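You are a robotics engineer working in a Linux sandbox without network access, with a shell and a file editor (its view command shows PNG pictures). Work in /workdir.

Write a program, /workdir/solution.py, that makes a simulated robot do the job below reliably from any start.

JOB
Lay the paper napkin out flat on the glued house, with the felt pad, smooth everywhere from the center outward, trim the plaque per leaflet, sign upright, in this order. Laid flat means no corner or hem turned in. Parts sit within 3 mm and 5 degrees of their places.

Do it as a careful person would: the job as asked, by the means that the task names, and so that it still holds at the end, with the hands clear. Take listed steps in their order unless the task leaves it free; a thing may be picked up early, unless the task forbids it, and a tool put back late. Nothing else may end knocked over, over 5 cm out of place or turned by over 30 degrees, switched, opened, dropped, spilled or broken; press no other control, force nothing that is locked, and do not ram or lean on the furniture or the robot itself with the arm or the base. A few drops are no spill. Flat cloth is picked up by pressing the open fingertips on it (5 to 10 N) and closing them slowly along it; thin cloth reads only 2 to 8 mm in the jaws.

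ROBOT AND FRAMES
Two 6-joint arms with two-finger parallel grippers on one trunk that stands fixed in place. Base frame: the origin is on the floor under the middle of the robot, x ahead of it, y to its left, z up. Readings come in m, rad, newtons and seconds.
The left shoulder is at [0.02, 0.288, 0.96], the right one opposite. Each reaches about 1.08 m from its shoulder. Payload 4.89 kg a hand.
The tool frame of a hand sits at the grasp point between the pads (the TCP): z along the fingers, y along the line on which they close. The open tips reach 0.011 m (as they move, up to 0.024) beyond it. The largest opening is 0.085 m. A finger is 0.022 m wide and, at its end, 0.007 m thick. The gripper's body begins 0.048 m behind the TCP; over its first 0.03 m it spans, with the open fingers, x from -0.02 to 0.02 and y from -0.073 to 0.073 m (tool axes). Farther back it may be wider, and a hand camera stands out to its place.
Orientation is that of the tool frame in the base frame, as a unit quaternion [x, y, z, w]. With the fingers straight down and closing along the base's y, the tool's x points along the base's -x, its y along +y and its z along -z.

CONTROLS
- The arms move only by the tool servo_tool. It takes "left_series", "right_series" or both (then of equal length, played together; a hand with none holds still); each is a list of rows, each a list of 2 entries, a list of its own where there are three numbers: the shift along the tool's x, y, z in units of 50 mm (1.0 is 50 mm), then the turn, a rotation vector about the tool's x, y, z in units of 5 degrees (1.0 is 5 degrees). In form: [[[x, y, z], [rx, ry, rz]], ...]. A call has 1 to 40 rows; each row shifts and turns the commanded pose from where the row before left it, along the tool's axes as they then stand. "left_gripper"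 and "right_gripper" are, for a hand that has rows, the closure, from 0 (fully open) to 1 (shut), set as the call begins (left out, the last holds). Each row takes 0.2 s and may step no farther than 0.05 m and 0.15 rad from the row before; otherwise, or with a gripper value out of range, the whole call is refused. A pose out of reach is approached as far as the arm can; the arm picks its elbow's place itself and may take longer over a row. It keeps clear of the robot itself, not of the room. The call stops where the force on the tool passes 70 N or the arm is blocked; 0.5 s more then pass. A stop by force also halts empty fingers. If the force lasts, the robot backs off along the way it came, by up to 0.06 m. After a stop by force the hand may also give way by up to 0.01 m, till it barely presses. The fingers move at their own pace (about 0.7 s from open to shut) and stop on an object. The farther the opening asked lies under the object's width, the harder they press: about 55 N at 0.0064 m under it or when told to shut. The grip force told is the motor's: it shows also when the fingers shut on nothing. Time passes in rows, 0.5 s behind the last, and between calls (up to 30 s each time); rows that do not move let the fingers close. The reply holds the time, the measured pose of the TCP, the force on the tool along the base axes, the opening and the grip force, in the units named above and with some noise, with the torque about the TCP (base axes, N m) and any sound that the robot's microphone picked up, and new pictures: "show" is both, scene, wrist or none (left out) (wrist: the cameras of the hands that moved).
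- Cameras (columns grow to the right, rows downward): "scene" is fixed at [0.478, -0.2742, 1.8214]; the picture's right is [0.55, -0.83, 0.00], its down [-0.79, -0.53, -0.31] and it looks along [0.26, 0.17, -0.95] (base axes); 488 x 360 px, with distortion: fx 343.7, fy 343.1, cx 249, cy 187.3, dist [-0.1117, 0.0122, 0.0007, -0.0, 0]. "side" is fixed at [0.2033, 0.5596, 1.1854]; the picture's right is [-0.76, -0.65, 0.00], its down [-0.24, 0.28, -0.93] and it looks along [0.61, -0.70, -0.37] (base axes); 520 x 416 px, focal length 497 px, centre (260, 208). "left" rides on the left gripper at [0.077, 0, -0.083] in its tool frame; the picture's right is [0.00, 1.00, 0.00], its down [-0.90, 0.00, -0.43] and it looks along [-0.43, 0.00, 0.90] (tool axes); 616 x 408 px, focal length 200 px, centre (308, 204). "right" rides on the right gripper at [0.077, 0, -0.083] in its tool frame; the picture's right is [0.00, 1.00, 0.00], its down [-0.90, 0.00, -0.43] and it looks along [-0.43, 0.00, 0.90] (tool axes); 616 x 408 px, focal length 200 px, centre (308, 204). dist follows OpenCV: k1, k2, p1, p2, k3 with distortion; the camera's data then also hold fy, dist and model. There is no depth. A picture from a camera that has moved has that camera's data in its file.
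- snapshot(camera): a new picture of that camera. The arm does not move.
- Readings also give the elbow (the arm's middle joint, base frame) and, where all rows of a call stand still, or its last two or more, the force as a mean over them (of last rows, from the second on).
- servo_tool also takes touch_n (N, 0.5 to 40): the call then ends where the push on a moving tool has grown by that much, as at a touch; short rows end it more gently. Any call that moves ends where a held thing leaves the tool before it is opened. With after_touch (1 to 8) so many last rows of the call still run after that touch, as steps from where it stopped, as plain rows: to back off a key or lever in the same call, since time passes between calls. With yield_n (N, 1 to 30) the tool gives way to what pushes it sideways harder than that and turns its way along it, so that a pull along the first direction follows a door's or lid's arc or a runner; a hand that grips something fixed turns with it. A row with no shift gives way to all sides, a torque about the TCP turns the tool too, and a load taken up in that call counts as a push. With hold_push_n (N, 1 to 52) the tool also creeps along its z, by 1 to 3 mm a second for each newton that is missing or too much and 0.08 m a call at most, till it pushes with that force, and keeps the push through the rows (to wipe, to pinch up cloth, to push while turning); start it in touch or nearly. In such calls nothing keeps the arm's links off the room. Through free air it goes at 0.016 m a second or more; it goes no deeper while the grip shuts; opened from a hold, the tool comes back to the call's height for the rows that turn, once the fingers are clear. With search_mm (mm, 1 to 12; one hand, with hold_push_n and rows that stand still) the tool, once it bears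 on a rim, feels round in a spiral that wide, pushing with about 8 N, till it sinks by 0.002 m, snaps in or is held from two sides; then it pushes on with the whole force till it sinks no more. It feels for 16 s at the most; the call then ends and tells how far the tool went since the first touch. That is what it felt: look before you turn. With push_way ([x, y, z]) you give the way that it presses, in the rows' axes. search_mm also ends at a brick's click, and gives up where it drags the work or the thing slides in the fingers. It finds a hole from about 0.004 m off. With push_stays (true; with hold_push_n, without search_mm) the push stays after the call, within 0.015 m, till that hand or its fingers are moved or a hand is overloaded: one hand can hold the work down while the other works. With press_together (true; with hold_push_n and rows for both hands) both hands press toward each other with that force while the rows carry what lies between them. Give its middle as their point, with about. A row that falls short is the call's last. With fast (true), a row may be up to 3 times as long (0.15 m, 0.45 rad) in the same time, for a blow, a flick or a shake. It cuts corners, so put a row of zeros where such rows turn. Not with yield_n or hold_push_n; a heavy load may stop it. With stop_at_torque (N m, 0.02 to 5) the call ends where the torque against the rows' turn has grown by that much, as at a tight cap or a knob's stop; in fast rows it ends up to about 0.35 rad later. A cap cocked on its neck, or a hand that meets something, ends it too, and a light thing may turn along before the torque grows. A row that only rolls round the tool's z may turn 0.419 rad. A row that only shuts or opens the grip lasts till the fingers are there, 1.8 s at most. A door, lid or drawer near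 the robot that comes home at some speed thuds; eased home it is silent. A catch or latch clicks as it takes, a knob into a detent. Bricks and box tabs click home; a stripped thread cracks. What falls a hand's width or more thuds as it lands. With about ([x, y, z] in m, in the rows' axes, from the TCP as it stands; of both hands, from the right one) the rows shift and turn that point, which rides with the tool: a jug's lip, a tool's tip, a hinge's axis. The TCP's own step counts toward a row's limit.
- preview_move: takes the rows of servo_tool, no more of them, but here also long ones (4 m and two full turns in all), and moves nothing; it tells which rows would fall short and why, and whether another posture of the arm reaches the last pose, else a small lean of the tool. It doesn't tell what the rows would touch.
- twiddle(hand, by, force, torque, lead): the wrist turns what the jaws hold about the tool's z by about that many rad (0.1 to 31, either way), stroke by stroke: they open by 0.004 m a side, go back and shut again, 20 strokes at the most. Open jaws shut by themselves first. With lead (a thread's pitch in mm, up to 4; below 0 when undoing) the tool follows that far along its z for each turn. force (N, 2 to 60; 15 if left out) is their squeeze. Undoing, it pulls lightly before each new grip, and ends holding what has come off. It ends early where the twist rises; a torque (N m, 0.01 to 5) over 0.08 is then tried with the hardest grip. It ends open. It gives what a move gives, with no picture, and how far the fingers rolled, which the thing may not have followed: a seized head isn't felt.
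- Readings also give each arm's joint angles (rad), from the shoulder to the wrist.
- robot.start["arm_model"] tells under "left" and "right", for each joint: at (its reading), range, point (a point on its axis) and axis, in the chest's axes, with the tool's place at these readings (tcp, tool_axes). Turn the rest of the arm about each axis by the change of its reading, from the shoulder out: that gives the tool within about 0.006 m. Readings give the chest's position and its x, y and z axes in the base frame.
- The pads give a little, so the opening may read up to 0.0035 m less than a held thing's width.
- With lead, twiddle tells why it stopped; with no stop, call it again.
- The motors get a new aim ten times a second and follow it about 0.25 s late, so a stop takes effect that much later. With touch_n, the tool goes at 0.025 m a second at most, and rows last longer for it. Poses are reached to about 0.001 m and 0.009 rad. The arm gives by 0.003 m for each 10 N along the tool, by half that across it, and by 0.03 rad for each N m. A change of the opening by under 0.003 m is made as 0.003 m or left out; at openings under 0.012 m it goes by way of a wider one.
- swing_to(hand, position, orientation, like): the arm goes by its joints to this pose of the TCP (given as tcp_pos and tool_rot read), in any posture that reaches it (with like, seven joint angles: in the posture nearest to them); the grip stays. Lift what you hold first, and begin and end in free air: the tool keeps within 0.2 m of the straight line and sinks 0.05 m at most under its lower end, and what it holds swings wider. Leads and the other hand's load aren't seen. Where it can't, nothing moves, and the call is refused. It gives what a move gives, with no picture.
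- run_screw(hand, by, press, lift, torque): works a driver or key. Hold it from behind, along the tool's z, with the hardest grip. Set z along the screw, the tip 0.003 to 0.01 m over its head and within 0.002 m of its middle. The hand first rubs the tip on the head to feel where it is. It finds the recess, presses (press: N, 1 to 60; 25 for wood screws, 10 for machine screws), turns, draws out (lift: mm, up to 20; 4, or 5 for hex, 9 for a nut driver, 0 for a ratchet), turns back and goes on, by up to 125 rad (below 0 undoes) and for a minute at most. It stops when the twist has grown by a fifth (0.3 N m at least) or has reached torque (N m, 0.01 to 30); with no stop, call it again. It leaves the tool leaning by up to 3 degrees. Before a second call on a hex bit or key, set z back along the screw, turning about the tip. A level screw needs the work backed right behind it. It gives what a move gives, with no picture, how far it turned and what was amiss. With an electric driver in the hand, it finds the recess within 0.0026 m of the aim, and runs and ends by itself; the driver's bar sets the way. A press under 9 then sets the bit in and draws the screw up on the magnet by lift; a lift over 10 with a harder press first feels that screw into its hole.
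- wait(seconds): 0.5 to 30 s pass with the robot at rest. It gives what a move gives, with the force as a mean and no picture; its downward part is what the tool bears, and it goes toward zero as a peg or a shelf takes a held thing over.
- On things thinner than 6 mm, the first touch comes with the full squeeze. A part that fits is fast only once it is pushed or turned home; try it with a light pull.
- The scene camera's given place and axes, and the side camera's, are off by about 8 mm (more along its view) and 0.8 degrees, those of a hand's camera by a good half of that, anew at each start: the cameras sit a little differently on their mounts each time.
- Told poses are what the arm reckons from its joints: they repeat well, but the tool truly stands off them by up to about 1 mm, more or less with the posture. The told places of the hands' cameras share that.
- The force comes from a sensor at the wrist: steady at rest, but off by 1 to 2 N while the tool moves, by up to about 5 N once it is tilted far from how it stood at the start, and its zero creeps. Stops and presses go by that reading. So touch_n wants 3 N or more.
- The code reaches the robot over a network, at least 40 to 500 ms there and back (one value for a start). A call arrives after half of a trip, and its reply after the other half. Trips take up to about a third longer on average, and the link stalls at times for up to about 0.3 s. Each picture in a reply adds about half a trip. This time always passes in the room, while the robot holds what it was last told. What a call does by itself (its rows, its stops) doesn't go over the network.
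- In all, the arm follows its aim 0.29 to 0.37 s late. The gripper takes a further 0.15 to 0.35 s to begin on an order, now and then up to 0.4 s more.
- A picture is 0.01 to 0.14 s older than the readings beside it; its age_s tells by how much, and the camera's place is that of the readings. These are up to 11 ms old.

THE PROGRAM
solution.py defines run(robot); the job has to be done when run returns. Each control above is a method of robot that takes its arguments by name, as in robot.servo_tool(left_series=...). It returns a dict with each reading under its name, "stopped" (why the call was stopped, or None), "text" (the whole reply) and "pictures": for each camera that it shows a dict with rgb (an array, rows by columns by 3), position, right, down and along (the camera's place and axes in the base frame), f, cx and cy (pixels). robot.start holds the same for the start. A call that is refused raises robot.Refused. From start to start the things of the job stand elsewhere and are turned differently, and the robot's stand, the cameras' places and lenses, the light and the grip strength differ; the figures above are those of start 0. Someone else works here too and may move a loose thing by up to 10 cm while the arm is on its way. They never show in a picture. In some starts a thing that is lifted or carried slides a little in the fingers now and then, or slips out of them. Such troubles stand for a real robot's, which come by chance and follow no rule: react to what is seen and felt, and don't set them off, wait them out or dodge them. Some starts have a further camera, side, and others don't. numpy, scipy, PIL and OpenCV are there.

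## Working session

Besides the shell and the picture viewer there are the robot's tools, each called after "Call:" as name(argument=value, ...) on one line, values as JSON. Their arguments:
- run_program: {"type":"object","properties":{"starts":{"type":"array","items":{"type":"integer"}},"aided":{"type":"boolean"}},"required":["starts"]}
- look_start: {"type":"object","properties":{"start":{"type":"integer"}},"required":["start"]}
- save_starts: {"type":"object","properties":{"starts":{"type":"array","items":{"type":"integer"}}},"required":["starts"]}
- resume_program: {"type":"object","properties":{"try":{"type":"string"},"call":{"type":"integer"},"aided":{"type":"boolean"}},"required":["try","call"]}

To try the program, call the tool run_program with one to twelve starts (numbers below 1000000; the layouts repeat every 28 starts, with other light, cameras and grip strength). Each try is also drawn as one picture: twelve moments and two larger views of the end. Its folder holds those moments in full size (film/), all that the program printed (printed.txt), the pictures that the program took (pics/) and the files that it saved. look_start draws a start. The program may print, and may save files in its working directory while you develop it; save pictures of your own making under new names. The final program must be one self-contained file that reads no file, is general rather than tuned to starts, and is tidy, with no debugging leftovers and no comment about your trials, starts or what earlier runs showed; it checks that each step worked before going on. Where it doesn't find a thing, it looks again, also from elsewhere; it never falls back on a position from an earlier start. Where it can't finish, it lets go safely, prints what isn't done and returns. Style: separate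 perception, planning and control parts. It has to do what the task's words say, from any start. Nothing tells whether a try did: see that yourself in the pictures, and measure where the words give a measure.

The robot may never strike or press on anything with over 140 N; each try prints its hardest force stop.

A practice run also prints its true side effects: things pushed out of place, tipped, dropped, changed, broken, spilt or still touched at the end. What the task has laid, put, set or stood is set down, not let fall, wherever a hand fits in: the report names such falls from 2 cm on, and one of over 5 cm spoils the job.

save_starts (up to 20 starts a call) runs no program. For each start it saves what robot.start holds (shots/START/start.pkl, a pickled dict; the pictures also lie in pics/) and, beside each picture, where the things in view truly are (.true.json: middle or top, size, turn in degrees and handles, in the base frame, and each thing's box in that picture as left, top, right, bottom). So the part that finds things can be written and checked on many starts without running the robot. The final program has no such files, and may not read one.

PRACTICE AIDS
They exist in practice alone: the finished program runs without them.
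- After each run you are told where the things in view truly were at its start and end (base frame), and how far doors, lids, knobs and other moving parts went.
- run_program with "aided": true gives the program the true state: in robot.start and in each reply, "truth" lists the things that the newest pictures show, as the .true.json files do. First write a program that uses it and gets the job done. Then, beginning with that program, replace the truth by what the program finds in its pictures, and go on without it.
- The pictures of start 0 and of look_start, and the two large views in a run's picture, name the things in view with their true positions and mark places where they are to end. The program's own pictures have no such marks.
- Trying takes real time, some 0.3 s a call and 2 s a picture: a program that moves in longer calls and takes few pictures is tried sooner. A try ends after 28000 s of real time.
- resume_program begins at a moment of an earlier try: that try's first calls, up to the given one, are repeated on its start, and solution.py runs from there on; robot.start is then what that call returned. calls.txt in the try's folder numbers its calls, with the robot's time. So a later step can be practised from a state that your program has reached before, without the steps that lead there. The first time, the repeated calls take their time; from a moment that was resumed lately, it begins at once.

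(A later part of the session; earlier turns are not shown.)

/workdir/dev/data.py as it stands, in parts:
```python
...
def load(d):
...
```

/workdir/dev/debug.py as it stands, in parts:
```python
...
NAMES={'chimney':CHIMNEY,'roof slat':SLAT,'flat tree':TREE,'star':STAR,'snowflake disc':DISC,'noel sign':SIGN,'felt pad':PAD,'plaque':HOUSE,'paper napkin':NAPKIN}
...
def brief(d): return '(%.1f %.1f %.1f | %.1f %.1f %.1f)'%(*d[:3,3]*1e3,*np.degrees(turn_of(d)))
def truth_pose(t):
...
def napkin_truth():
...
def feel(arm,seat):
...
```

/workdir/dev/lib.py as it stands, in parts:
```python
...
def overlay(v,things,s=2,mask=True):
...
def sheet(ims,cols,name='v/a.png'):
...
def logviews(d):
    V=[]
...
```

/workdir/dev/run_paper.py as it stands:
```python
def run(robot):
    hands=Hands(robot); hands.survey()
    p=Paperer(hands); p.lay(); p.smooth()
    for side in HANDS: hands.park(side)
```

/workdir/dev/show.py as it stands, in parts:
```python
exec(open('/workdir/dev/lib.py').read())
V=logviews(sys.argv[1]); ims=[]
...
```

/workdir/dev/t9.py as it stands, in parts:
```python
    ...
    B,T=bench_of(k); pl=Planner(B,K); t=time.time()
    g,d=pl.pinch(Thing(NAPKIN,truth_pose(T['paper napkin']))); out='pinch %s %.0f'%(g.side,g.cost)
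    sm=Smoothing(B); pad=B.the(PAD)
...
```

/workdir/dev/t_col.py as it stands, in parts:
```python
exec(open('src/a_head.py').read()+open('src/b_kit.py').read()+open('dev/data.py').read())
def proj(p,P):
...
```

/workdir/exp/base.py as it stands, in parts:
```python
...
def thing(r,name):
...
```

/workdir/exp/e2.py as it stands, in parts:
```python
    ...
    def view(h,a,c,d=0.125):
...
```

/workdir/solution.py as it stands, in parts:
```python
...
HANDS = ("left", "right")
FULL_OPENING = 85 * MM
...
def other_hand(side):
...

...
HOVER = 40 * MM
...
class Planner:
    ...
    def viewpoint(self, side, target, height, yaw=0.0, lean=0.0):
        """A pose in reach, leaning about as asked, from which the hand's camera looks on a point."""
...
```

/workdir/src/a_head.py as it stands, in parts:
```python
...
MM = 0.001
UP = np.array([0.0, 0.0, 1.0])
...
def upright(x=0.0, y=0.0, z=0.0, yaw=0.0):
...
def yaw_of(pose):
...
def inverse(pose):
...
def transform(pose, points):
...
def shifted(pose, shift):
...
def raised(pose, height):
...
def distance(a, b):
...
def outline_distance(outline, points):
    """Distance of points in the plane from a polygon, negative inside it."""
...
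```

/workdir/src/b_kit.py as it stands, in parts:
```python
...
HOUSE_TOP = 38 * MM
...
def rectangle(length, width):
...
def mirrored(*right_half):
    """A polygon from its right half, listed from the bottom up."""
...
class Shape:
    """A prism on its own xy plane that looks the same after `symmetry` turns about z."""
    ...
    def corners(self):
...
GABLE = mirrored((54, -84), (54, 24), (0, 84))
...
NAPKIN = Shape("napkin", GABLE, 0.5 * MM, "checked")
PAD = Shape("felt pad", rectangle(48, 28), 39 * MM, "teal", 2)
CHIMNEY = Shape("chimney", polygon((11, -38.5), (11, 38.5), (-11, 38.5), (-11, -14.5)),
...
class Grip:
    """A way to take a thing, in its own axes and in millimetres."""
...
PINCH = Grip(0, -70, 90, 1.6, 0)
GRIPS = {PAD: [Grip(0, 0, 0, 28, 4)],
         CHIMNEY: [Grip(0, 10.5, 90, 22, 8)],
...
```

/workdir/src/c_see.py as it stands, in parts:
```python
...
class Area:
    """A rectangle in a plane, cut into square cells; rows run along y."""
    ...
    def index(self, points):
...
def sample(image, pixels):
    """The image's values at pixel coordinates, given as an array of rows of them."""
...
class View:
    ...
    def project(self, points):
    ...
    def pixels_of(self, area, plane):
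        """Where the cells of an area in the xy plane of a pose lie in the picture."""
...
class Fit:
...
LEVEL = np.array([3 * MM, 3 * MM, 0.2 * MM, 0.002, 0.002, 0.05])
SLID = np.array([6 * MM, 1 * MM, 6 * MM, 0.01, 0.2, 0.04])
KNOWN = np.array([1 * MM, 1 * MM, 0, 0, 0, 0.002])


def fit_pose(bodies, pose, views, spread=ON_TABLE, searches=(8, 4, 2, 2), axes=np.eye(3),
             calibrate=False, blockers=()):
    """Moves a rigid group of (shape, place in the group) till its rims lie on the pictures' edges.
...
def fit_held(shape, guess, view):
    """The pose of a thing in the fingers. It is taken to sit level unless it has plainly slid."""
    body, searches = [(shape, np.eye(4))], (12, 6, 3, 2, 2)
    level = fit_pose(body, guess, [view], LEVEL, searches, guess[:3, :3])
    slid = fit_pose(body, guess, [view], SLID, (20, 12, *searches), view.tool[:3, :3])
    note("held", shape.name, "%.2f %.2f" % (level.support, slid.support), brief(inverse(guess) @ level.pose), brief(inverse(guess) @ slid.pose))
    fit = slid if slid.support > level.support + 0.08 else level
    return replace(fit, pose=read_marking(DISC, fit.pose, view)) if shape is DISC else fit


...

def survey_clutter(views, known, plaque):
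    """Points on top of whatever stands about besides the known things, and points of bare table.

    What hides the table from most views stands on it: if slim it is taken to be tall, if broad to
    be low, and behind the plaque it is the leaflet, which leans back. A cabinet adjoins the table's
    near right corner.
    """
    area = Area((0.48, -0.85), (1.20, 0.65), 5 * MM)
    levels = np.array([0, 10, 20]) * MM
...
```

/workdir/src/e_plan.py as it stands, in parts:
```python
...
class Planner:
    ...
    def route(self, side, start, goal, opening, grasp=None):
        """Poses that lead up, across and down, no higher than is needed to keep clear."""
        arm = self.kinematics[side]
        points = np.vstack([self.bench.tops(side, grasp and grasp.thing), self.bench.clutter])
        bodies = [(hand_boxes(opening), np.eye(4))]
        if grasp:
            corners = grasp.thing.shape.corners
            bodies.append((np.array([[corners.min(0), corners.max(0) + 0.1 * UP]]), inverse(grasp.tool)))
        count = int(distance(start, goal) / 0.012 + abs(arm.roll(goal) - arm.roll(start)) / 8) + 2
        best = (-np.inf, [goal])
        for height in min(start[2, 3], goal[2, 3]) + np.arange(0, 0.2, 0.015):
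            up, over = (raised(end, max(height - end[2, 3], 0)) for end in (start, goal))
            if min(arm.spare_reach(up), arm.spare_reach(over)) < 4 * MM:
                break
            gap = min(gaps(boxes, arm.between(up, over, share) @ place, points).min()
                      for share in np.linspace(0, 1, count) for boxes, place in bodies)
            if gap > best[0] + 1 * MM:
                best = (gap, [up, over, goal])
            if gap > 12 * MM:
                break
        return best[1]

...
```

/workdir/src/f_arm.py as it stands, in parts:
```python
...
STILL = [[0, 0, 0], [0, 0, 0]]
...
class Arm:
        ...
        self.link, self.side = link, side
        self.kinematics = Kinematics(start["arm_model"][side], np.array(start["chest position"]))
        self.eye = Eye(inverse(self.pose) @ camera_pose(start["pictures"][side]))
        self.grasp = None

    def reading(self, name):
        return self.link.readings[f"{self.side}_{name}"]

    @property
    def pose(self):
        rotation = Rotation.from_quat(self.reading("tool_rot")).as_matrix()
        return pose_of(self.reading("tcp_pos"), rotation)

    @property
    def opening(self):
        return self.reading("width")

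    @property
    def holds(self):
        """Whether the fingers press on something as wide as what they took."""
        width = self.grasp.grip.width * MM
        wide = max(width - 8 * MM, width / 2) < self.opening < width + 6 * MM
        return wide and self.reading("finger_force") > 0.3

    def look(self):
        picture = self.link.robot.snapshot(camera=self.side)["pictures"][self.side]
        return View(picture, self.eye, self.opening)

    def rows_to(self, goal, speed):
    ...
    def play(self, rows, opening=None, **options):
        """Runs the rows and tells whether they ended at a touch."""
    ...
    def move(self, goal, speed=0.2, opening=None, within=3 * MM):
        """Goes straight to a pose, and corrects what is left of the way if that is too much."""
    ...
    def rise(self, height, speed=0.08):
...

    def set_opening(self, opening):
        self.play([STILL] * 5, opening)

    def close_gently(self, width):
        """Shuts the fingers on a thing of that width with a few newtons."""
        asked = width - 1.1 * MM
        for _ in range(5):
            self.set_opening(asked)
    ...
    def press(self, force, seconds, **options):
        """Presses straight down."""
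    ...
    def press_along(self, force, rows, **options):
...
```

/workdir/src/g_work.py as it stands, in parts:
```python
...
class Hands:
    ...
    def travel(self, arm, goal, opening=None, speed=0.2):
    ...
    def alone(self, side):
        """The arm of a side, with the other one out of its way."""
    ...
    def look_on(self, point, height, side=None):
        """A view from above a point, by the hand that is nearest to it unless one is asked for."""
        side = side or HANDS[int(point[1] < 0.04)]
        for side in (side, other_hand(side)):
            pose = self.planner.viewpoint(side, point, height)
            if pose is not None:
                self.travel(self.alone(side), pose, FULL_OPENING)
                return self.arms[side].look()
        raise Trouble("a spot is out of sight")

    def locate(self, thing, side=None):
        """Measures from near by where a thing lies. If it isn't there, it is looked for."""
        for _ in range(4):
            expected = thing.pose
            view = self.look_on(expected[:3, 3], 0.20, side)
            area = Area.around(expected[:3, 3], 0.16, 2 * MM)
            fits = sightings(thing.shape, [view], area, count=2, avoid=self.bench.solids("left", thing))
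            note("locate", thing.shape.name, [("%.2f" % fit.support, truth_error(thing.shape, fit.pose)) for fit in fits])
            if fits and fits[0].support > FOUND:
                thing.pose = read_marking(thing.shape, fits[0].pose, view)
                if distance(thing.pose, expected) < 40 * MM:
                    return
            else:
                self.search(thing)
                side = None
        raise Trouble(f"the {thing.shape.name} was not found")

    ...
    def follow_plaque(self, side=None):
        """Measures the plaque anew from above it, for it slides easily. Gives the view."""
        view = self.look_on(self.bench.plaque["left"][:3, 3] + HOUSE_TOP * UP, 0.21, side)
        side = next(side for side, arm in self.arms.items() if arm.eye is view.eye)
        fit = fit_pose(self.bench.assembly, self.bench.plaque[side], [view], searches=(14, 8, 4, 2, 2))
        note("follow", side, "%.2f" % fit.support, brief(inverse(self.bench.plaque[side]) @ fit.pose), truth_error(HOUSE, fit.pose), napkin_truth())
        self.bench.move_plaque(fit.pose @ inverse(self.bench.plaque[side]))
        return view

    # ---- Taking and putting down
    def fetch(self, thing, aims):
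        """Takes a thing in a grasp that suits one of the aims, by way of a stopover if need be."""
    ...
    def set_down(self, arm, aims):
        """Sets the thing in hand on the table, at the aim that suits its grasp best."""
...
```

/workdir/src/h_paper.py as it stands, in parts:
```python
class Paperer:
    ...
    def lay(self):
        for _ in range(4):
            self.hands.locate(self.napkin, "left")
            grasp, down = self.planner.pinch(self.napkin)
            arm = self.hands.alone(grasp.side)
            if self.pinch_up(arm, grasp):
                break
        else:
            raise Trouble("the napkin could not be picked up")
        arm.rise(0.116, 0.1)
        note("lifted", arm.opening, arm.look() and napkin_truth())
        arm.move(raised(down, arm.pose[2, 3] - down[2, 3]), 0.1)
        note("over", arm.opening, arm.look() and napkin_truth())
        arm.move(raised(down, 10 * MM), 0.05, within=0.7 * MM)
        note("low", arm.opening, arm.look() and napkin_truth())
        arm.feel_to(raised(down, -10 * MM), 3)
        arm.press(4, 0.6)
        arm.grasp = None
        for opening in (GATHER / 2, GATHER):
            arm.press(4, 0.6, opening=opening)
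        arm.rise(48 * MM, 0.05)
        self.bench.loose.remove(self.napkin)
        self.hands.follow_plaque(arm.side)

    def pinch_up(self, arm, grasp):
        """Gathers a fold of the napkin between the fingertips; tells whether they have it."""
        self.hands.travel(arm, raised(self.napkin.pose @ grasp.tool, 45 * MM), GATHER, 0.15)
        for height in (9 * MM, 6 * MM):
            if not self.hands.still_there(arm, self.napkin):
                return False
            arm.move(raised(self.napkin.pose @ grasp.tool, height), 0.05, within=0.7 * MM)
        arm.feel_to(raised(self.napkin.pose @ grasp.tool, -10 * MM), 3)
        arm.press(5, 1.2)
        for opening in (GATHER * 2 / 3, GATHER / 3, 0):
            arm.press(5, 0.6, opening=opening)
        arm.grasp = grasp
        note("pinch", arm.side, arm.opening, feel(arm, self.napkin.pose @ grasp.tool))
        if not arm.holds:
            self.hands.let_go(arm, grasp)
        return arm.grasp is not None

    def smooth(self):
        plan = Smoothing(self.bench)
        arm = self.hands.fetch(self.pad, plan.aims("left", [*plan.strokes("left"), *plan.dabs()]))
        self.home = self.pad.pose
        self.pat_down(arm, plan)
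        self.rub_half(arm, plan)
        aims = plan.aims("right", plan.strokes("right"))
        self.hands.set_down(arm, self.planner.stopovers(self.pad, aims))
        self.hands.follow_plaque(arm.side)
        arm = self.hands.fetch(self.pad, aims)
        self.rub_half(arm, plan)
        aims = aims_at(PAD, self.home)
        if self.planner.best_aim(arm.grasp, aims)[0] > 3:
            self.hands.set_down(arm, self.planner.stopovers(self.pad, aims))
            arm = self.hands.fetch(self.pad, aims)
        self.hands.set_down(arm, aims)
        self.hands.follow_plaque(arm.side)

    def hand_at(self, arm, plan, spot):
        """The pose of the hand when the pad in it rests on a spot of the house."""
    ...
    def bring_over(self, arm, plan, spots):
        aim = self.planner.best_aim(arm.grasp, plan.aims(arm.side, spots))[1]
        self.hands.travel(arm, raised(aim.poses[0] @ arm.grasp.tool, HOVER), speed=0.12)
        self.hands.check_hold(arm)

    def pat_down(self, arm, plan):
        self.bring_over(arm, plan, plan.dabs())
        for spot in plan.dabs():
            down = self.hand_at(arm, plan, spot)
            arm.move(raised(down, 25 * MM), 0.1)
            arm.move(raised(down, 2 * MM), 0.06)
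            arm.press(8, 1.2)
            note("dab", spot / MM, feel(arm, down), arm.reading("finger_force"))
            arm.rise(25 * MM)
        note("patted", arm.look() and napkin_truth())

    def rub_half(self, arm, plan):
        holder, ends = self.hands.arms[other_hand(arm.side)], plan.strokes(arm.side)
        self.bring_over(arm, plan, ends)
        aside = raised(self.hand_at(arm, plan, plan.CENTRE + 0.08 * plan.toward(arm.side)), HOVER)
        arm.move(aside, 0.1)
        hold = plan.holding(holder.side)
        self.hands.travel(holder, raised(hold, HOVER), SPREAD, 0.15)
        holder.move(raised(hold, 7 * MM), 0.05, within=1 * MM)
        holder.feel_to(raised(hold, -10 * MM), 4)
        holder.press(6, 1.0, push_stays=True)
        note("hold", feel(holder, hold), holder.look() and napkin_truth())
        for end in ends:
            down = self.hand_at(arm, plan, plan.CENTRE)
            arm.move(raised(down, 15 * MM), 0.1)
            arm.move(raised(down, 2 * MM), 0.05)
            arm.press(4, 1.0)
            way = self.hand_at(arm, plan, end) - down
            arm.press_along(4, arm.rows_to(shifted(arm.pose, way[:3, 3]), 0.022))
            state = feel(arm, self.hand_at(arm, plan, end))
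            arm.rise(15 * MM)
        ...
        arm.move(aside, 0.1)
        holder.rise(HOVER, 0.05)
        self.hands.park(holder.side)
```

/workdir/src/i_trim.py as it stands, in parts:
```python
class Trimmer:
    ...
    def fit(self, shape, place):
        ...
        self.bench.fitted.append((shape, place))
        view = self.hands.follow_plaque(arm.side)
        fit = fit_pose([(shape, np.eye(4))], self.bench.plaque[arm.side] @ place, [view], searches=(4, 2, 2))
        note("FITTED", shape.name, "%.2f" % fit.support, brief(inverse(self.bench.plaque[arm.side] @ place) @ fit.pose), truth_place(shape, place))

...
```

```bash
cd /workdir && cat > dev/zoom.py <<'EOF'
exec(open('/workdir/dev/lib.py').read())
# zoom.py RUN cols shape p...   : crops round the true pose of a shape, drawn with its model
V=logviews(sys.argv[1]); ims=[]; sh=globals()[sys.argv[3]]
for p in map(int,sys.argv[4:]):
    v=V[p-1]; T=[truth_pose(t) for t in v.truth if NAMES.get(t['name']) is sh]
    T=min(T,key=lambda t:distance(t,v.tool))
    s=4; im=overlay(v,[(sh,T)],s,False); px=v.project(transform(T,sh.corners))*s
    c=px.mean(0); r=int(max(np.ptp(px,axis=0).max()*0.7,60))
    im=cv2.getRectSubPix(im,(2*r,2*r),tuple(map(float,c))); im=cv2.resize(im,(480,480),interpolation=cv2.INTER_AREA)
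    cv2.putText(im,'p%d'%p,(5,20),0,0.6,(0,255,0),2); ims.append(im)
sheet(ims,int(sys.argv[2]))
EOF
python3 dev/zoom.py '049*' 3 PAD 24 25 26 29 30 31; python3 - <<'EOF'
import pickle
L=pickle.load(open('/workdir/runs/049_start5/log.pkl','rb'))
for p in (24,26,29,30,31):
    print(p,[t for t in L[p-1]['truth'] if t['name']=='felt pad'])
EOF
```

```text
24 [{'name': 'felt pad', 'centre': [0.85, 0.346, 0.759], 'size': [0.05, 0.03, 0.039], 'yaw': 143.0, 'tilt': 0, 'foot_top_z': [0.74, 0.779]}]
26 [{'name': 'felt pad', 'centre': [0.85, 0.346, 0.759], 'size': [0.05, 0.03, 0.039], 'yaw': 143.0, 'tilt': 0, 'foot_top_z': [0.74, 0.779]}]
29 [{'name': 'felt pad', 'centre': [0.851, 0.347, 0.759], 'size': [0.05, 0.03, 0.039], 'yaw': 142.0, 'tilt': 0, 'foot_top_z': [0.74, 0.779]}]
30 [{'name': 'felt pad', 'centre': [0.851, 0.348, 0.773], 'size': [0.05, 0.03, 0.039], 'yaw': 142.0, 'tilt': 0, 'foot_top_z': [0.753, 0.793]}]
31 [{'name': 'felt pad', 'centre': [0.749, 0.013, 0.842], 'size': [0.05, 0.03, 0.039], 'yaw': -1.0, 'tilt': 1, 'foot_top_z': [0.822, 0.862]}]
```

View /workdir/v/a.png

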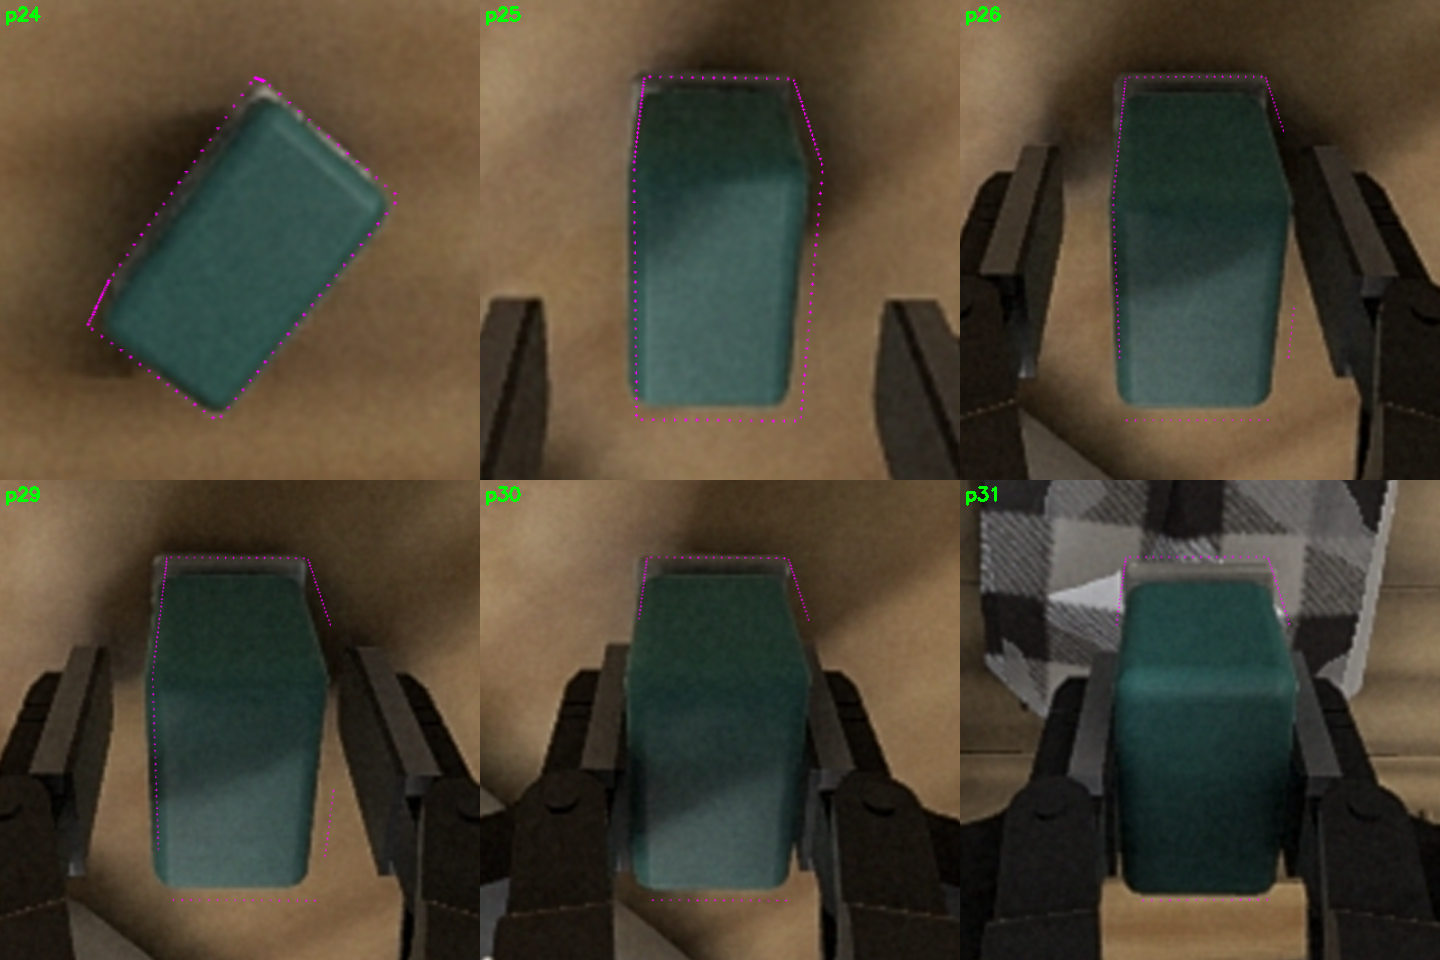

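```bash
cd /workdir && cat > dev/t10.py <<'EOF'
exec(open('/workdir/dev/lib.py').read())
def note(*a): pass
V=logviews('049*')
def chamfered(l,w,c):
    x,y=l/2,w/2
    return mirrored((x-c,-y),(x,-y+c),(x,y-c),(x-c,y))
for (l,w,c,b,h) in [(48,28,.01,0,39),(48,28,1.5,4,39),(47,27.5,1.5,4.5,38.3),(46.5,27,1.5,5,38.3),(46,27,1.5,5,38),(47,27.5,2,5,38),(47,27,2,5.5,37.5)]:
    S=Shape('felt pad',chamfered(l,w,c),h*MM,'teal',2,b*MM); out=[]
    for p in (24,25,26,27,28,29):
        v=V[p-1]; T=[truth_pose(t) for t in v.truth if t['name']=='felt pad'][0]
        f=fit_pose([(S,np.eye(4))],T,[v],searches=(10,5,2,2)); d=(inverse(T)@f.pose)
        out.append('%.2f(%4.1f %4.1f %4.1f)'%(f.support,*d[:2,3]*1e3,yaw_of(d)))
    for p in (30,31):
        v=V[p-1]; T=[truth_pose(t) for t in v.truth if t['name']=='felt pad'][0]
        f=fit_pose([(S,np.eye(4))],T,[v],LEVEL,(12,6,3,2,2),T[:3,:3]); d=(inverse(T)@f.pose)
        out.append('%.2f(%4.1f %4.1f %4.1f)'%(f.support,*d[:2,3]*1e3,yaw_of(d)))
    print((l,w,c,b,h),*out)
EOF
python3 dev/t10.py
```

```text
(48, 28, 0.01, 0, 39) 0.56( 0.2 -1.1  0.5) 0.51(-2.1 -1.6 -0.5) 0.46( 0.8 -1.4 -1.1) 0.59( 0.1 -1.2  1.2) 0.55( 0.3 -1.4  0.2) 0.50( 0.0 -1.9  0.1) 0.32( 3.9 -0.9  1.2) 0.42( 4.8  0.5  1.1)
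(48, 28, 1.5, 4, 39) 0.74(-0.5 -1.1  0.1) 0.59(-2.1 -1.6 -0.4) 0.60(-1.9 -1.4 -0.9) 0.75(-0.3 -1.1  0.8) 0.67(-2.0 -1.4  0.2) 0.64(-2.0 -1.9  0.2) 0.37(-2.6 -2.9  0.5) 0.46( 2.7  0.4  0.9)
(47, 27.5, 1.5, 4.5, 38.3) 0.77(-0.5 -1.1 -0.0) 0.64(-1.4 -1.6 -0.5) 0.63(-1.2 -1.4 -0.9) 0.75(-0.2 -1.1  0.7) 0.74(-1.3 -1.4  0.3) 0.69(-1.2 -1.8  0.1) 0.45(-0.8 -1.5  0.9) 0.60( 1.0 -0.1 -0.1)
(46.5, 27, 1.5, 5, 38.3) 0.75(-0.4 -1.1 -0.2) 0.66(-1.5 -1.6 -0.4) 0.69(-1.4 -1.4 -0.9) 0.73(-0.1 -1.2  0.5) 0.78(-1.3 -1.4  0.4) 0.72(-1.3 -1.8  0.0) 0.47(-0.7 -1.2  1.1) 0.67( 0.9  0.1  0.2)
(46, 27, 1.5, 5, 38) 0.74(-0.4 -1.1 -0.0) 0.68(-1.1 -1.6 -0.5) 0.73(-0.9 -1.4 -1.0) 0.70( 0.1 -1.2  0.6) 0.81(-1.0 -1.3  0.4) 0.72(-0.9 -1.8 -0.2) 0.52(-0.2 -0.9  1.5) 0.71( 1.2  0.2  0.4)
(47, 27.5, 2, 5, 38) 0.76(-0.4 -1.1 -0.0) 0.68(-1.3 -1.6 -0.5) 0.69(-1.0 -1.3 -1.0) 0.74(-0.1 -1.2  0.6) 0.80(-1.1 -1.3  0.4) 0.72(-1.0 -1.8 -0.2) 0.49(-0.4 -1.2  0.8) 0.71( 1.2  0.1  0.2)
(47, 27, 2, 5.5, 37.5) 0.77(-0.5 -1.2 -0.2) 0.68(-1.2 -1.5 -0.5) 0.74(-0.8 -1.3 -0.9) 0.73(-0.2 -1.3  0.6) 0.81(-1.0 -1.3  0.4) 0.75(-0.8 -1.8 -0.1) 0.52( 0.0 -1.0  1.3) 0.76( 1.4  0.1  0.2)
```

```bash
cd /workdir && cat > dev/t11.py <<'EOF'
exec(open('/workdir/dev/lib.py').read())
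V=logviews('049*'); ims=[]
area=Area((-.075,-.1),(.075,.1),0.4*MM)
for p,name,z in ((17,'paper napkin',0.0005),(22,'plaque',0.0385),(23,'plaque',0.0385),(32,'plaque',.0385)):
    v=V[p-1]; T=[truth_pose(t) for t in v.truth if t['name']==name][0]
    im=sample(v.rgb,v.pixels_of(area,T@upright(z=z)))[...,::-1].astype(np.uint8).copy()
    cv2.polylines(im,[np.int32(area.index(GABLE))],True,(255,0,255),1)
    ims.append(im[::-1].copy())
sheet(ims,4)
EOF
python3 dev/t11.py
```

```text
(no output)
```

View /workdir/v/a.png

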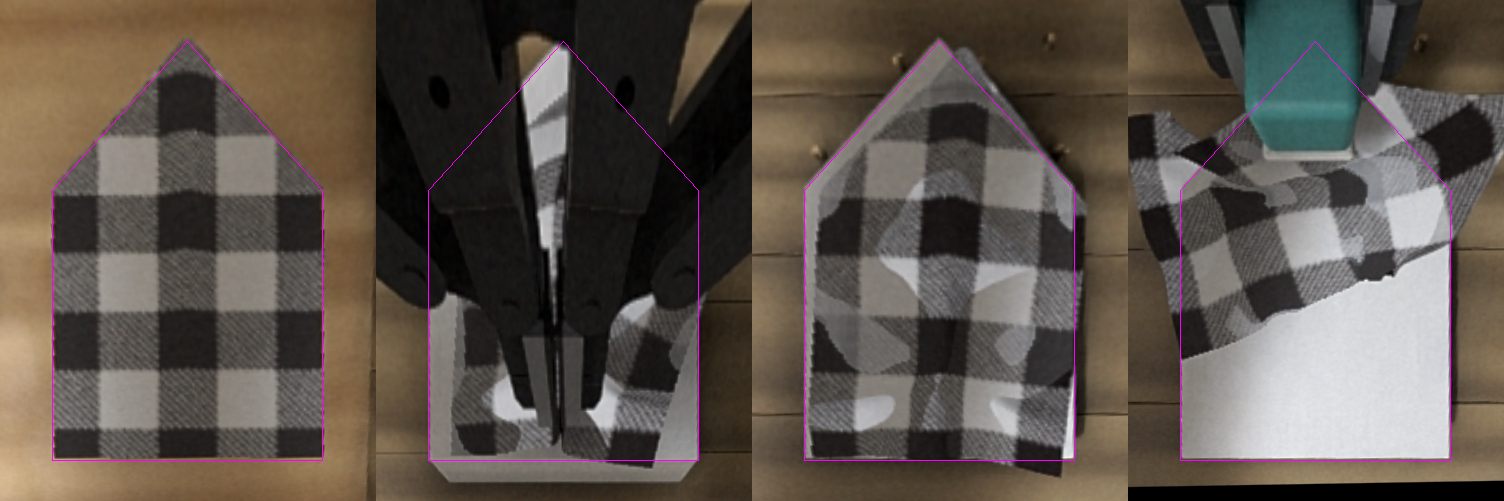

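```bash
cd /workdir && python3 - <<'EOF'
import re
def sub(f,a,b,n=1):
    s=open(f).read(); assert s.count(a)>=1,(f,a); open(f,'w').write(s.replace(a,b) if n==0 else s.replace(a,b,n))
sub('src/b_kit.py','''PAD = Shape("felt pad", rectangle(48, 28), 39 * MM, "teal", 2)''',
'''PAD = Shape("felt pad", mirrored((21.5, -13.5), (23.5, -11.5), (23.5, 11.5), (21.5, 13.5)),
            37.5 * MM, "teal", 2, base=5.5 * MM)  # its handle, which stands on the felt''')
sub('src/b_kit.py','PAD: [Grip(0, 0, 0, 28, 4)]','PAD: [Grip(0, 0, 0, 28, 4.8)]')
sub('src/e_plan.py','np.array([[corners.min(0), corners.max(0) + 0.1 * UP]])','np.array([[corners.min(0) * (1 - UP), corners.max(0) + 0.1 * UP]])')
sub('src/c_see.py','''KNOWN = np.array([1 * MM, 1 * MM, 0, 0, 0, 0.002])
''','')
sub('src/c_see.py','''    fit = slid if slid.support > level.support + 0.08 else level
''','''    fit = slid if slid.support > level.support + 0.08 and shape is not PAD else level
''')
sub('src/c_see.py','''def survey_clutter(''','''class Print:
    """The napkin's pattern as it showed on the table, by which it is found again on the house."""
    AREA = Area((-54 * MM, -84 * MM), (54 * MM, 84 * MM), 1 * MM)
    SEARCH = Area((-76 * MM, -106 * MM), (76 * MM, 106 * MM), 1 * MM)

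    def __init__(self, view, pose):
        self.pattern = self.tones(view, pose, self.AREA)
        points = self.AREA.points
        self.depth = -outline_distance(GABLE, points.reshape(-1, 2)).reshape(points.shape[:2])

    @staticmethod
    def tones(view, pose, area):
        face = sample(view.rgb[..., 1], view.pixels_of(area, pose @ upright(z=NAPKIN.height)))
        return cv2.GaussianBlur(np.log(face + 30), (0, 0), 1.5)

    def match(self, view, guess):
        scores = cv2.matchTemplate(self.tones(view, guess, self.SEARCH), self.pattern, cv2.TM_CCOEFF_NORMED,
                                   mask=np.float32(self.depth > 2 * MM))
        scores = cv2.resize(np.nan_to_num(scores, posinf=0), None, fx=3, fy=3, interpolation=cv2.INTER_CUBIC)
        row, column = np.array(np.unravel_index(scores.argmax(), scores.shape)) - len(scores) // 2
        return Fit(guess @ upright(column * MM / 3, row * MM / 3), float(scores.max()), 0)

    def find(self, view, guess):
        """Where the napkin lies near a pose; the support tells how well its pattern shows."""
        for yaws in (np.arange(-24, 25, 3), np.arange(-2, 2.1, 0.25)):
            fit = max((self.match(view, guess @ upright(yaw=yaw)) for yaw in yaws), key=lambda fit: fit.support)
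            guess = fit.pose
        return fit

    def flaw(self, view, pose):
        """How much the worst patch of the napkin differs from its pattern; a fold gives about 1."""
        inside = self.depth > 5 * MM
        seen, known = ((tones - tones[inside].mean()) / tones[inside].std()
                       for tones in (self.tones(view, pose, self.AREA), self.pattern))
        span = np.ones((9, 9), np.uint8)
        beyond = np.maximum(seen - cv2.dilate(known, span), cv2.erode(known, span) - seen)
        return ndimage.uniform_filter(np.maximum(beyond, 0) * inside, 9).max() / np.ptp(known[inside])


def survey_clutter(''')
EOF
cat > dev/t11.py <<'EOF'
exec(open('/workdir/dev/lib.py').read())
V=logviews('049*'); ims=[]
T=[truth_pose(t) for t in V[16].truth if t['name']=='paper napkin'][0]
T=fit_pose([(NAPKIN,np.eye(4))],T,[V[16]]).pose
pr=Print(V[16],T)
for p in (17,23,32):
    v=V[p-1]; P=[truth_pose(t) for t in v.truth if t['name']=='plaque'][0]
    g=raised(shifted(P,[.0009,.0001,0]),HOUSE_TOP) if p>17 else T
    t=time.time(); f=pr.find(v,g); d=inverse(g)@f.pose
    print(p,f.support,d[:2,3]*1e3,yaw_of(d),pr.flaw(v,f.pose),time.time()-t)
EOF
python3 dev/t11.py; nproc
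```

```text
17 0.9999382495880127 [0. 0.] 8.737032883993946e-20 0.0 0.269153356552124
23 0.8659619092941284 [ 4.4852 -3.5817] -4.499999999999999 0.2547449 0.2774670124053955
32 0.31517064571380615 [15.0781 22.3653] 6.000000000000001 0.75026494 0.27146029472351074
2
```

```bash
cd /workdir && python3 - <<'EOF'
def sub(f,a,b,n=1):
    s=open(f).read(); assert s.count(a)>=1,(f,a); open(f,'w').write(s.replace(a,b) if n==0 else s.replace(a,b,n))
sub('src/f_arm.py','''    def set_opening(self, opening):
        self.play([STILL] * 5, opening)
''','''    def set_opening(self, opening):
        """Opens or shuts the fingers; they are told again if they were halted on their way."""
        for _ in range(4):
            self.play([STILL] * 5, opening)
            if not self.link.readings["stopped"]:
                break
''')
sub('src/f_arm.py','''    def look(self):
        picture''','''    @property
    def load(self):
        """What is in the hand, as a list of (shape, pose)."""
        return [(self.grasp.thing.shape, self.pose @ inverse(self.grasp.tool))] if self.grasp else []

    def look(self):
        picture''')
sub('src/g_work.py','''        """A view from above a point, by the hand that is nearest to it unless one is asked for."""
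        side = side or HANDS[int(point[1] < 0.04)]
        for side in (side, other_hand(side)):
            pose = self.planner.viewpoint(side, point, height)
            if pose is not None:
                self.travel(self.alone(side), pose, FULL_OPENING)
                return self.arms[side].look()
''','''        """An arm and its view from above a point; the nearer arm unless one is asked for."""
        side = side or HANDS[int(point[1] < 0.04)]
        for side in (side, other_hand(side)):
            pose = self.planner.viewpoint(side, point, height)
            if pose is not None:
                arm = self.alone(side)
                self.travel(arm, pose, None if arm.grasp else FULL_OPENING)
                return arm, arm.look()
''')
sub('src/g_work.py','''            view = self.look_on(expected[:3, 3], 0.20, side)
''','''            view = self.look_on(expected[:3, 3], 0.20, side)[1]
''')
sub('src/g_work.py','''                if distance(thing.pose, expected) < 40 * MM:
                    return
''','''                if distance(thing.pose, expected) < 40 * MM:
                    return view
''')
sub('src/g_work.py','''Gives the view."""
        view = self.look_on(self.bench.plaque["left"][:3, 3] + HOUSE_TOP * UP, 0.21, side)
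        side = next(side for side, arm in self.arms.items() if arm.eye is view.eye)
        fit = fit_pose(self.bench.assembly, self.bench.plaque[side], [view], searches=(14, 8, 4, 2, 2))
''','''Gives its pose and the view."""
        arm, view = self.look_on(self.bench.plaque["left"][:3, 3] + HOUSE_TOP * UP, 0.21, side)
        side = arm.side
        fit = fit_pose(self.bench.assembly, self.bench.plaque[side], [view], searches=(14, 8, 4, 2, 2),
                       blockers=arm.load)
''')
sub('src/g_work.py','''inverse(self.bench.plaque[side]))
        return view
''','''inverse(self.bench.plaque[side]))
        return fit.pose, view
''')
sub('src/i_trim.py','view = self.hands.follow_plaque(arm.side)','view = self.hands.follow_plaque(arm.side)[1]')
sub('src/h_paper.py','''            self.hands.locate(self.napkin, "left")
''','''            view = self.hands.locate(self.napkin, "left")
            self.print = Print(view, self.napkin.pose)
''')
sub('src/h_paper.py','''        self.bench.loose.remove(self.napkin)
        self.hands.follow_plaque(arm.side)
''','''        self.bench.loose.remove(self.napkin)
        self.inspect(arm.side)

    def inspect(self, side):
        """Measures how the napkin lies on the house: its pose in the plaque's axes."""
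        plaque, view = self.hands.follow_plaque(side)
        fit = self.print.find(view, raised(plaque, HOUSE_TOP))
        self.lies = inverse(raised(plaque, HOUSE_TOP)) @ fit.pose
        note("PRINT", "%.2f flaw %.2f" % (fit.support, self.print.flaw(view, fit.pose)), brief(self.lies))

    @property
    def misfit(self):
        """How far the napkin's worst corner is from that of the house."""
        return np.linalg.norm(transform(self.lies, NAPKIN.corners) - NAPKIN.corners, axis=1).max()

    def true_up(self, arm, plan):
        """Shifts the napkin under the pad till it matches the house."""
        for _ in range(3):
            if self.misfit < 2.5 * MM:
                return
            self.bring_over(arm, plan, [])
            plaque, end = self.bench.plaque[arm.side], self.hand_at(arm, plan, plan.CENTRE)
            start = plaque @ self.lies @ inverse(plaque) @ end
            self.touch_down(arm, start, 4)
            state = feel(arm, start)
            arm.press_along(4, arm.rows_to(end @ inverse(start) @ arm.pose, 0.004) + [STILL] * 2)
            note("shift", state, feel(arm, end), arm.reading("finger_force"))
            arm.rise(25 * MM)
            self.inspect(arm.side)

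    def touch_down(self, arm, pose, force, hop=25 * MM):
        arm.move(raised(pose, hop), 0.1)
        arm.move(raised(pose, 3 * MM), 0.05)
        arm.press(force, 1.4)
''')
sub('src/h_paper.py','''        self.pat_down(arm, plan)
        self.rub_half(arm, plan)
''','''        self.true_up(arm, plan)
        self.pat_down(arm, plan)
        self.inspect(arm.side)
        self.true_up(arm, plan)
        self.rub_half(arm, plan)
''')
sub('src/h_paper.py','''        self.hands.follow_plaque(arm.side)
        arm = self.hands.fetch(self.pad, aims)
''','''        self.inspect(arm.side)
        arm = self.hands.fetch(self.pad, aims)
''')
sub('src/h_paper.py','''        self.hands.set_down(arm, aims)
        self.hands.follow_plaque(arm.side)
''','''        self.hands.set_down(arm, aims)
        self.inspect(arm.side)
''')
sub('src/h_paper.py','''            arm.move(raised(down, 25 * MM), 0.1)
            arm.move(raised(down, 2 * MM), 0.06)
            arm.press(8, 1.2)
''','''            self.touch_down(arm, down, 7)
''')
sub('src/h_paper.py','''        note("patted", arm.look() and napkin_truth())
''','')
sub('src/h_paper.py','''            arm.move(raised(down, 15 * MM), 0.1)
            arm.move(raised(down, 2 * MM), 0.05)
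            arm.press(4, 1.0)
''','''            self.touch_down(arm, down, 4, 15 * MM)
''')
sub('src/h_paper.py','''        self.hands.travel(arm, raised(aim.poses[0] @ arm.grasp.tool, HOVER), speed=0.12)
''','''        self.hands.travel(arm, raised(aim.poses[0] @ arm.grasp.tool, HOVER), speed=0.12)
''')
EOF
cat > dev/mk.sh <<'EOF'
#!/bin/bash
# mk.sh MAIN : development build
cd /workdir && cat src/[a-y]_*.py $1 dev/debug.py > solution.py && python3 -c "import solution" && echo built
EOF
chmod +x dev/mk.sh && dev/mk.sh dev/run_paper.py
```

```text
built
```

Call:
run_program(starts=[5,3,9], aided=true)

```text
start 5: the program ran to its end; ended at 673 s after 415 calls; force stops 0; side effects: none; picture: runs/050_start5/film.png
truly, at the start (base frame, m): paper napkin middle [0.732, 0.222, 0.741], its own corners [[0.664, 0.276, 0.74], [0.664, 0.168, 0.74], [0.772, 0.168, 0.74], [0.773, 0.276, 0.741]], 100% lying open; glued house top [0.753, 0.012, 0.778], turned -92.0 degrees; felt pad middle [0.85, 0.346, 0.759], turned 143.0 degrees; plaque middle [0.765, 0.012, 0.759], turned -92.0 degrees; roof slat middle [0.633, -0.208, 0.756], turned -87.0 degrees; roof slat middle [0.778, -0.456, 0.756], turned -169.0 degrees; chimney middle [0.709, -0.346, 0.755], turned -44.0 degrees; flat tree middle [0.773, -0.193, 0.753], turned -178.0 degrees; flat tree middle [0.883, -0.365, 0.753], turned 95.0 degrees; star middle [0.885, -0.197, 0.75], turned -171.0 degrees; snowflake disc middle [0.726, 0.334, 0.75], turned 167.0 degrees; noel sign middle [0.692, -0.2, 0.75], turned -87.0 degrees; gold tree middle [0.677, 0.407, 0.772], turned 180.0 degrees; tiny house middle [0.677, 0.475, 0.773], turned -84.0 degrees
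truly, at the end (base frame, m): paper napkin middle [0.747, 0.012, 0.779], its own corners [[0.68, 0.062, 0.778], [0.681, -0.033, 0.783], [0.783, -0.039, 0.783], [0.785, 0.056, 0.784]], 99% lying open; glued house top [0.753, 0.012, 0.778], turned -92.0 degrees; felt pad middle [0.852, 0.346, 0.759], turned 143.0 degrees; plaque middle [0.765, 0.012, 0.759], turned -92.0 degrees; roof slat middle [0.633, -0.208, 0.756], turned -87.0 degrees; roof slat middle [0.778, -0.456, 0.756], turned -169.0 degrees; chimney middle [0.709, -0.346, 0.755], turned -44.0 degrees; flat tree middle [0.773, -0.193, 0.753], turned -178.0 degrees; flat tree middle [0.883, -0.365, 0.753], turned 95.0 degrees; star middle [0.885, -0.197, 0.75], turned -171.0 degrees; snowflake disc middle [0.726, 0.334, 0.75], turned 167.0 degrees; noel sign middle [0.692, -0.2, 0.75], turned -87.0 degrees; tiny house middle [0.677, 0.475, 0.773], turned -84.0 degrees; gold tree middle [0.677, 0.407, 0.772], turned 180.0 degrees; favor base middle [0.675, 0.58, 0.753], turned -90.0 degrees

start 3: the program ran to its end; ended at 757 s after 390 calls; force stops 0; side effects: none; picture: runs/050_start3/film.png
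truly, at the start (base frame, m): paper napkin middle [0.732, 0.222, 0.741], its own corners [[0.664, 0.276, 0.74], [0.664, 0.168, 0.74], [0.772, 0.168, 0.74], [0.773, 0.276, 0.741]], 100% lying open; glued house top [0.765, 0.014, 0.778], turned -89.0 degrees; felt pad middle [0.902, 0.368, 0.759], turned 14.0 degrees; plaque middle [0.777, 0.014, 0.759], turned -89.0 degrees; roof slat middle [0.832, -0.328, 0.756], turned 160.0 degrees; roof slat middle [0.716, -0.399, 0.756], turned -58.0 degrees; chimney middle [0.67, -0.194, 0.755], turned 4.0 degrees; flat tree middle [0.771, -0.221, 0.753], turned -179.0 degrees; flat tree middle [0.929, -0.195, 0.753], turned -35.0 degrees; star middle [0.84, -0.427, 0.75], turned 75.0 degrees; snowflake disc middle [0.64, 0.355, 0.75], turned 94.0 degrees; noel sign middle [0.682, -0.489, 0.75], turned 178.0 degrees; gold tree middle [0.677, 0.407, 0.772], turned 180.0 degrees
truly, at the end (base frame, m): paper napkin middle [0.76, 0.014, 0.78], its own corners [[0.692, 0.058, 0.785], [0.696, -0.035, 0.785], [0.796, -0.033, 0.787], [0.795, 0.063, 0.783]], 96% lying open; glued house top [0.765, 0.014, 0.778], turned -89.0 degrees; felt pad middle [0.902, 0.367, 0.759], turned 13.0 degrees; plaque middle [0.777, 0.014, 0.759], turned -89.0 degrees; roof slat middle [0.832, -0.328, 0.756], turned 160.0 degrees; roof slat middle [0.716, -0.399, 0.756], turned -58.0 degrees; chimney middle [0.67, -0.194, 0.755], turned 4.0 degrees; flat tree middle [0.771, -0.221, 0.753], turned -179.0 degrees; flat tree middle [0.929, -0.195, 0.753], turned -35.0 degrees; star middle [0.84, -0.427, 0.75], turned 75.0 degrees; snowflake disc middle [0.64, 0.355, 0.75], turned 94.0 degrees; noel sign middle [0.682, -0.489, 0.75], turned 178.0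 degrees; tiny house middle [0.677, 0.475, 0.773], turned -84.0 degrees; gold tree middle [0.677, 0.407, 0.772], turned 180.0 degrees; favor base middle [0.675, 0.58, 0.753], turned -90.0 degrees

start 9: the program ran to its end; ended at 750 s after 443 calls; force stops 0; side effects: none; picture: runs/050_start9/film.png
truly, at the start (base frame, m): paper napkin middle [0.732, 0.222, 0.741], its own corners [[0.664, 0.276, 0.74], [0.664, 0.168, 0.74], [0.772, 0.168, 0.74], [0.773, 0.276, 0.741]], 100% lying open; glued house top [0.854, 0.011, 0.778], turned 176.0 degrees; felt pad middle [0.762, 0.322, 0.759], turned 109.0 degrees; plaque middle [0.853, -0.001, 0.759], turned 176.0 degrees; roof slat middle [0.668, -0.212, 0.756], turned -166.0 degrees; roof slat middle [0.69, -0.305, 0.756], turned 141.0 degrees; chimney middle [0.884, -0.436, 0.755], turned 113.0 degrees; flat tree middle [0.789, -0.226, 0.753], turned -167.0 degrees; flat tree middle [0.957, -0.32, 0.753], turned -169.0 degrees; star middle [0.931, -0.231, 0.75], turned -90.0 degrees; snowflake disc middle [0.672, 0.329, 0.75], turned -127.0 degrees; noel sign middle [0.665, 0.027, 0.75], turned -73.0 degrees; gold tree middle [0.677, 0.407, 0.772], turned 180.0 degrees; tiny house middle [0.677, 0.475, 0.773], turned -84.0 degrees
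truly, at the end (base frame, m): paper napkin middle [0.774, 0.097, 0.765], its own corners [[0.781, 0.144, 0.768], [0.731, 0.107, 0.774], [0.745, 0.072, 0.778], [0.808, 0.098, 0.778]], 38% lying open; glued house top [0.854, 0.011, 0.778], turned 176.0 degrees; felt pad middle [0.763, 0.322, 0.759], turned 108.0 degrees; plaque middle [0.853, -0.001, 0.759], turned 176.0 degrees; roof slat middle [0.668, -0.212, 0.756], turned -166.0 degrees; roof slat middle [0.69, -0.305, 0.756], turned 141.0 degrees; chimney middle [0.884, -0.436, 0.755], turned 113.0 degrees; flat tree middle [0.789, -0.226, 0.753], turned -167.0 degrees; flat tree middle [0.957, -0.32, 0.753], turned -169.0 degrees; star middle [0.931, -0.231, 0.75], turned -90.0 degrees; snowflake disc middle [0.672, 0.329, 0.75], turned -127.0 degrees; noel sign middle [0.665, 0.027, 0.75], turned -73.0 degrees; tiny house middle [0.677, 0.475, 0.773], turned -84.0 degrees; gold tree middle [0.677, 0.407, 0.772], turned 180.0 degrees; favor base middle [0.675, 0.58, 0.753], turned -90.0 degrees
```

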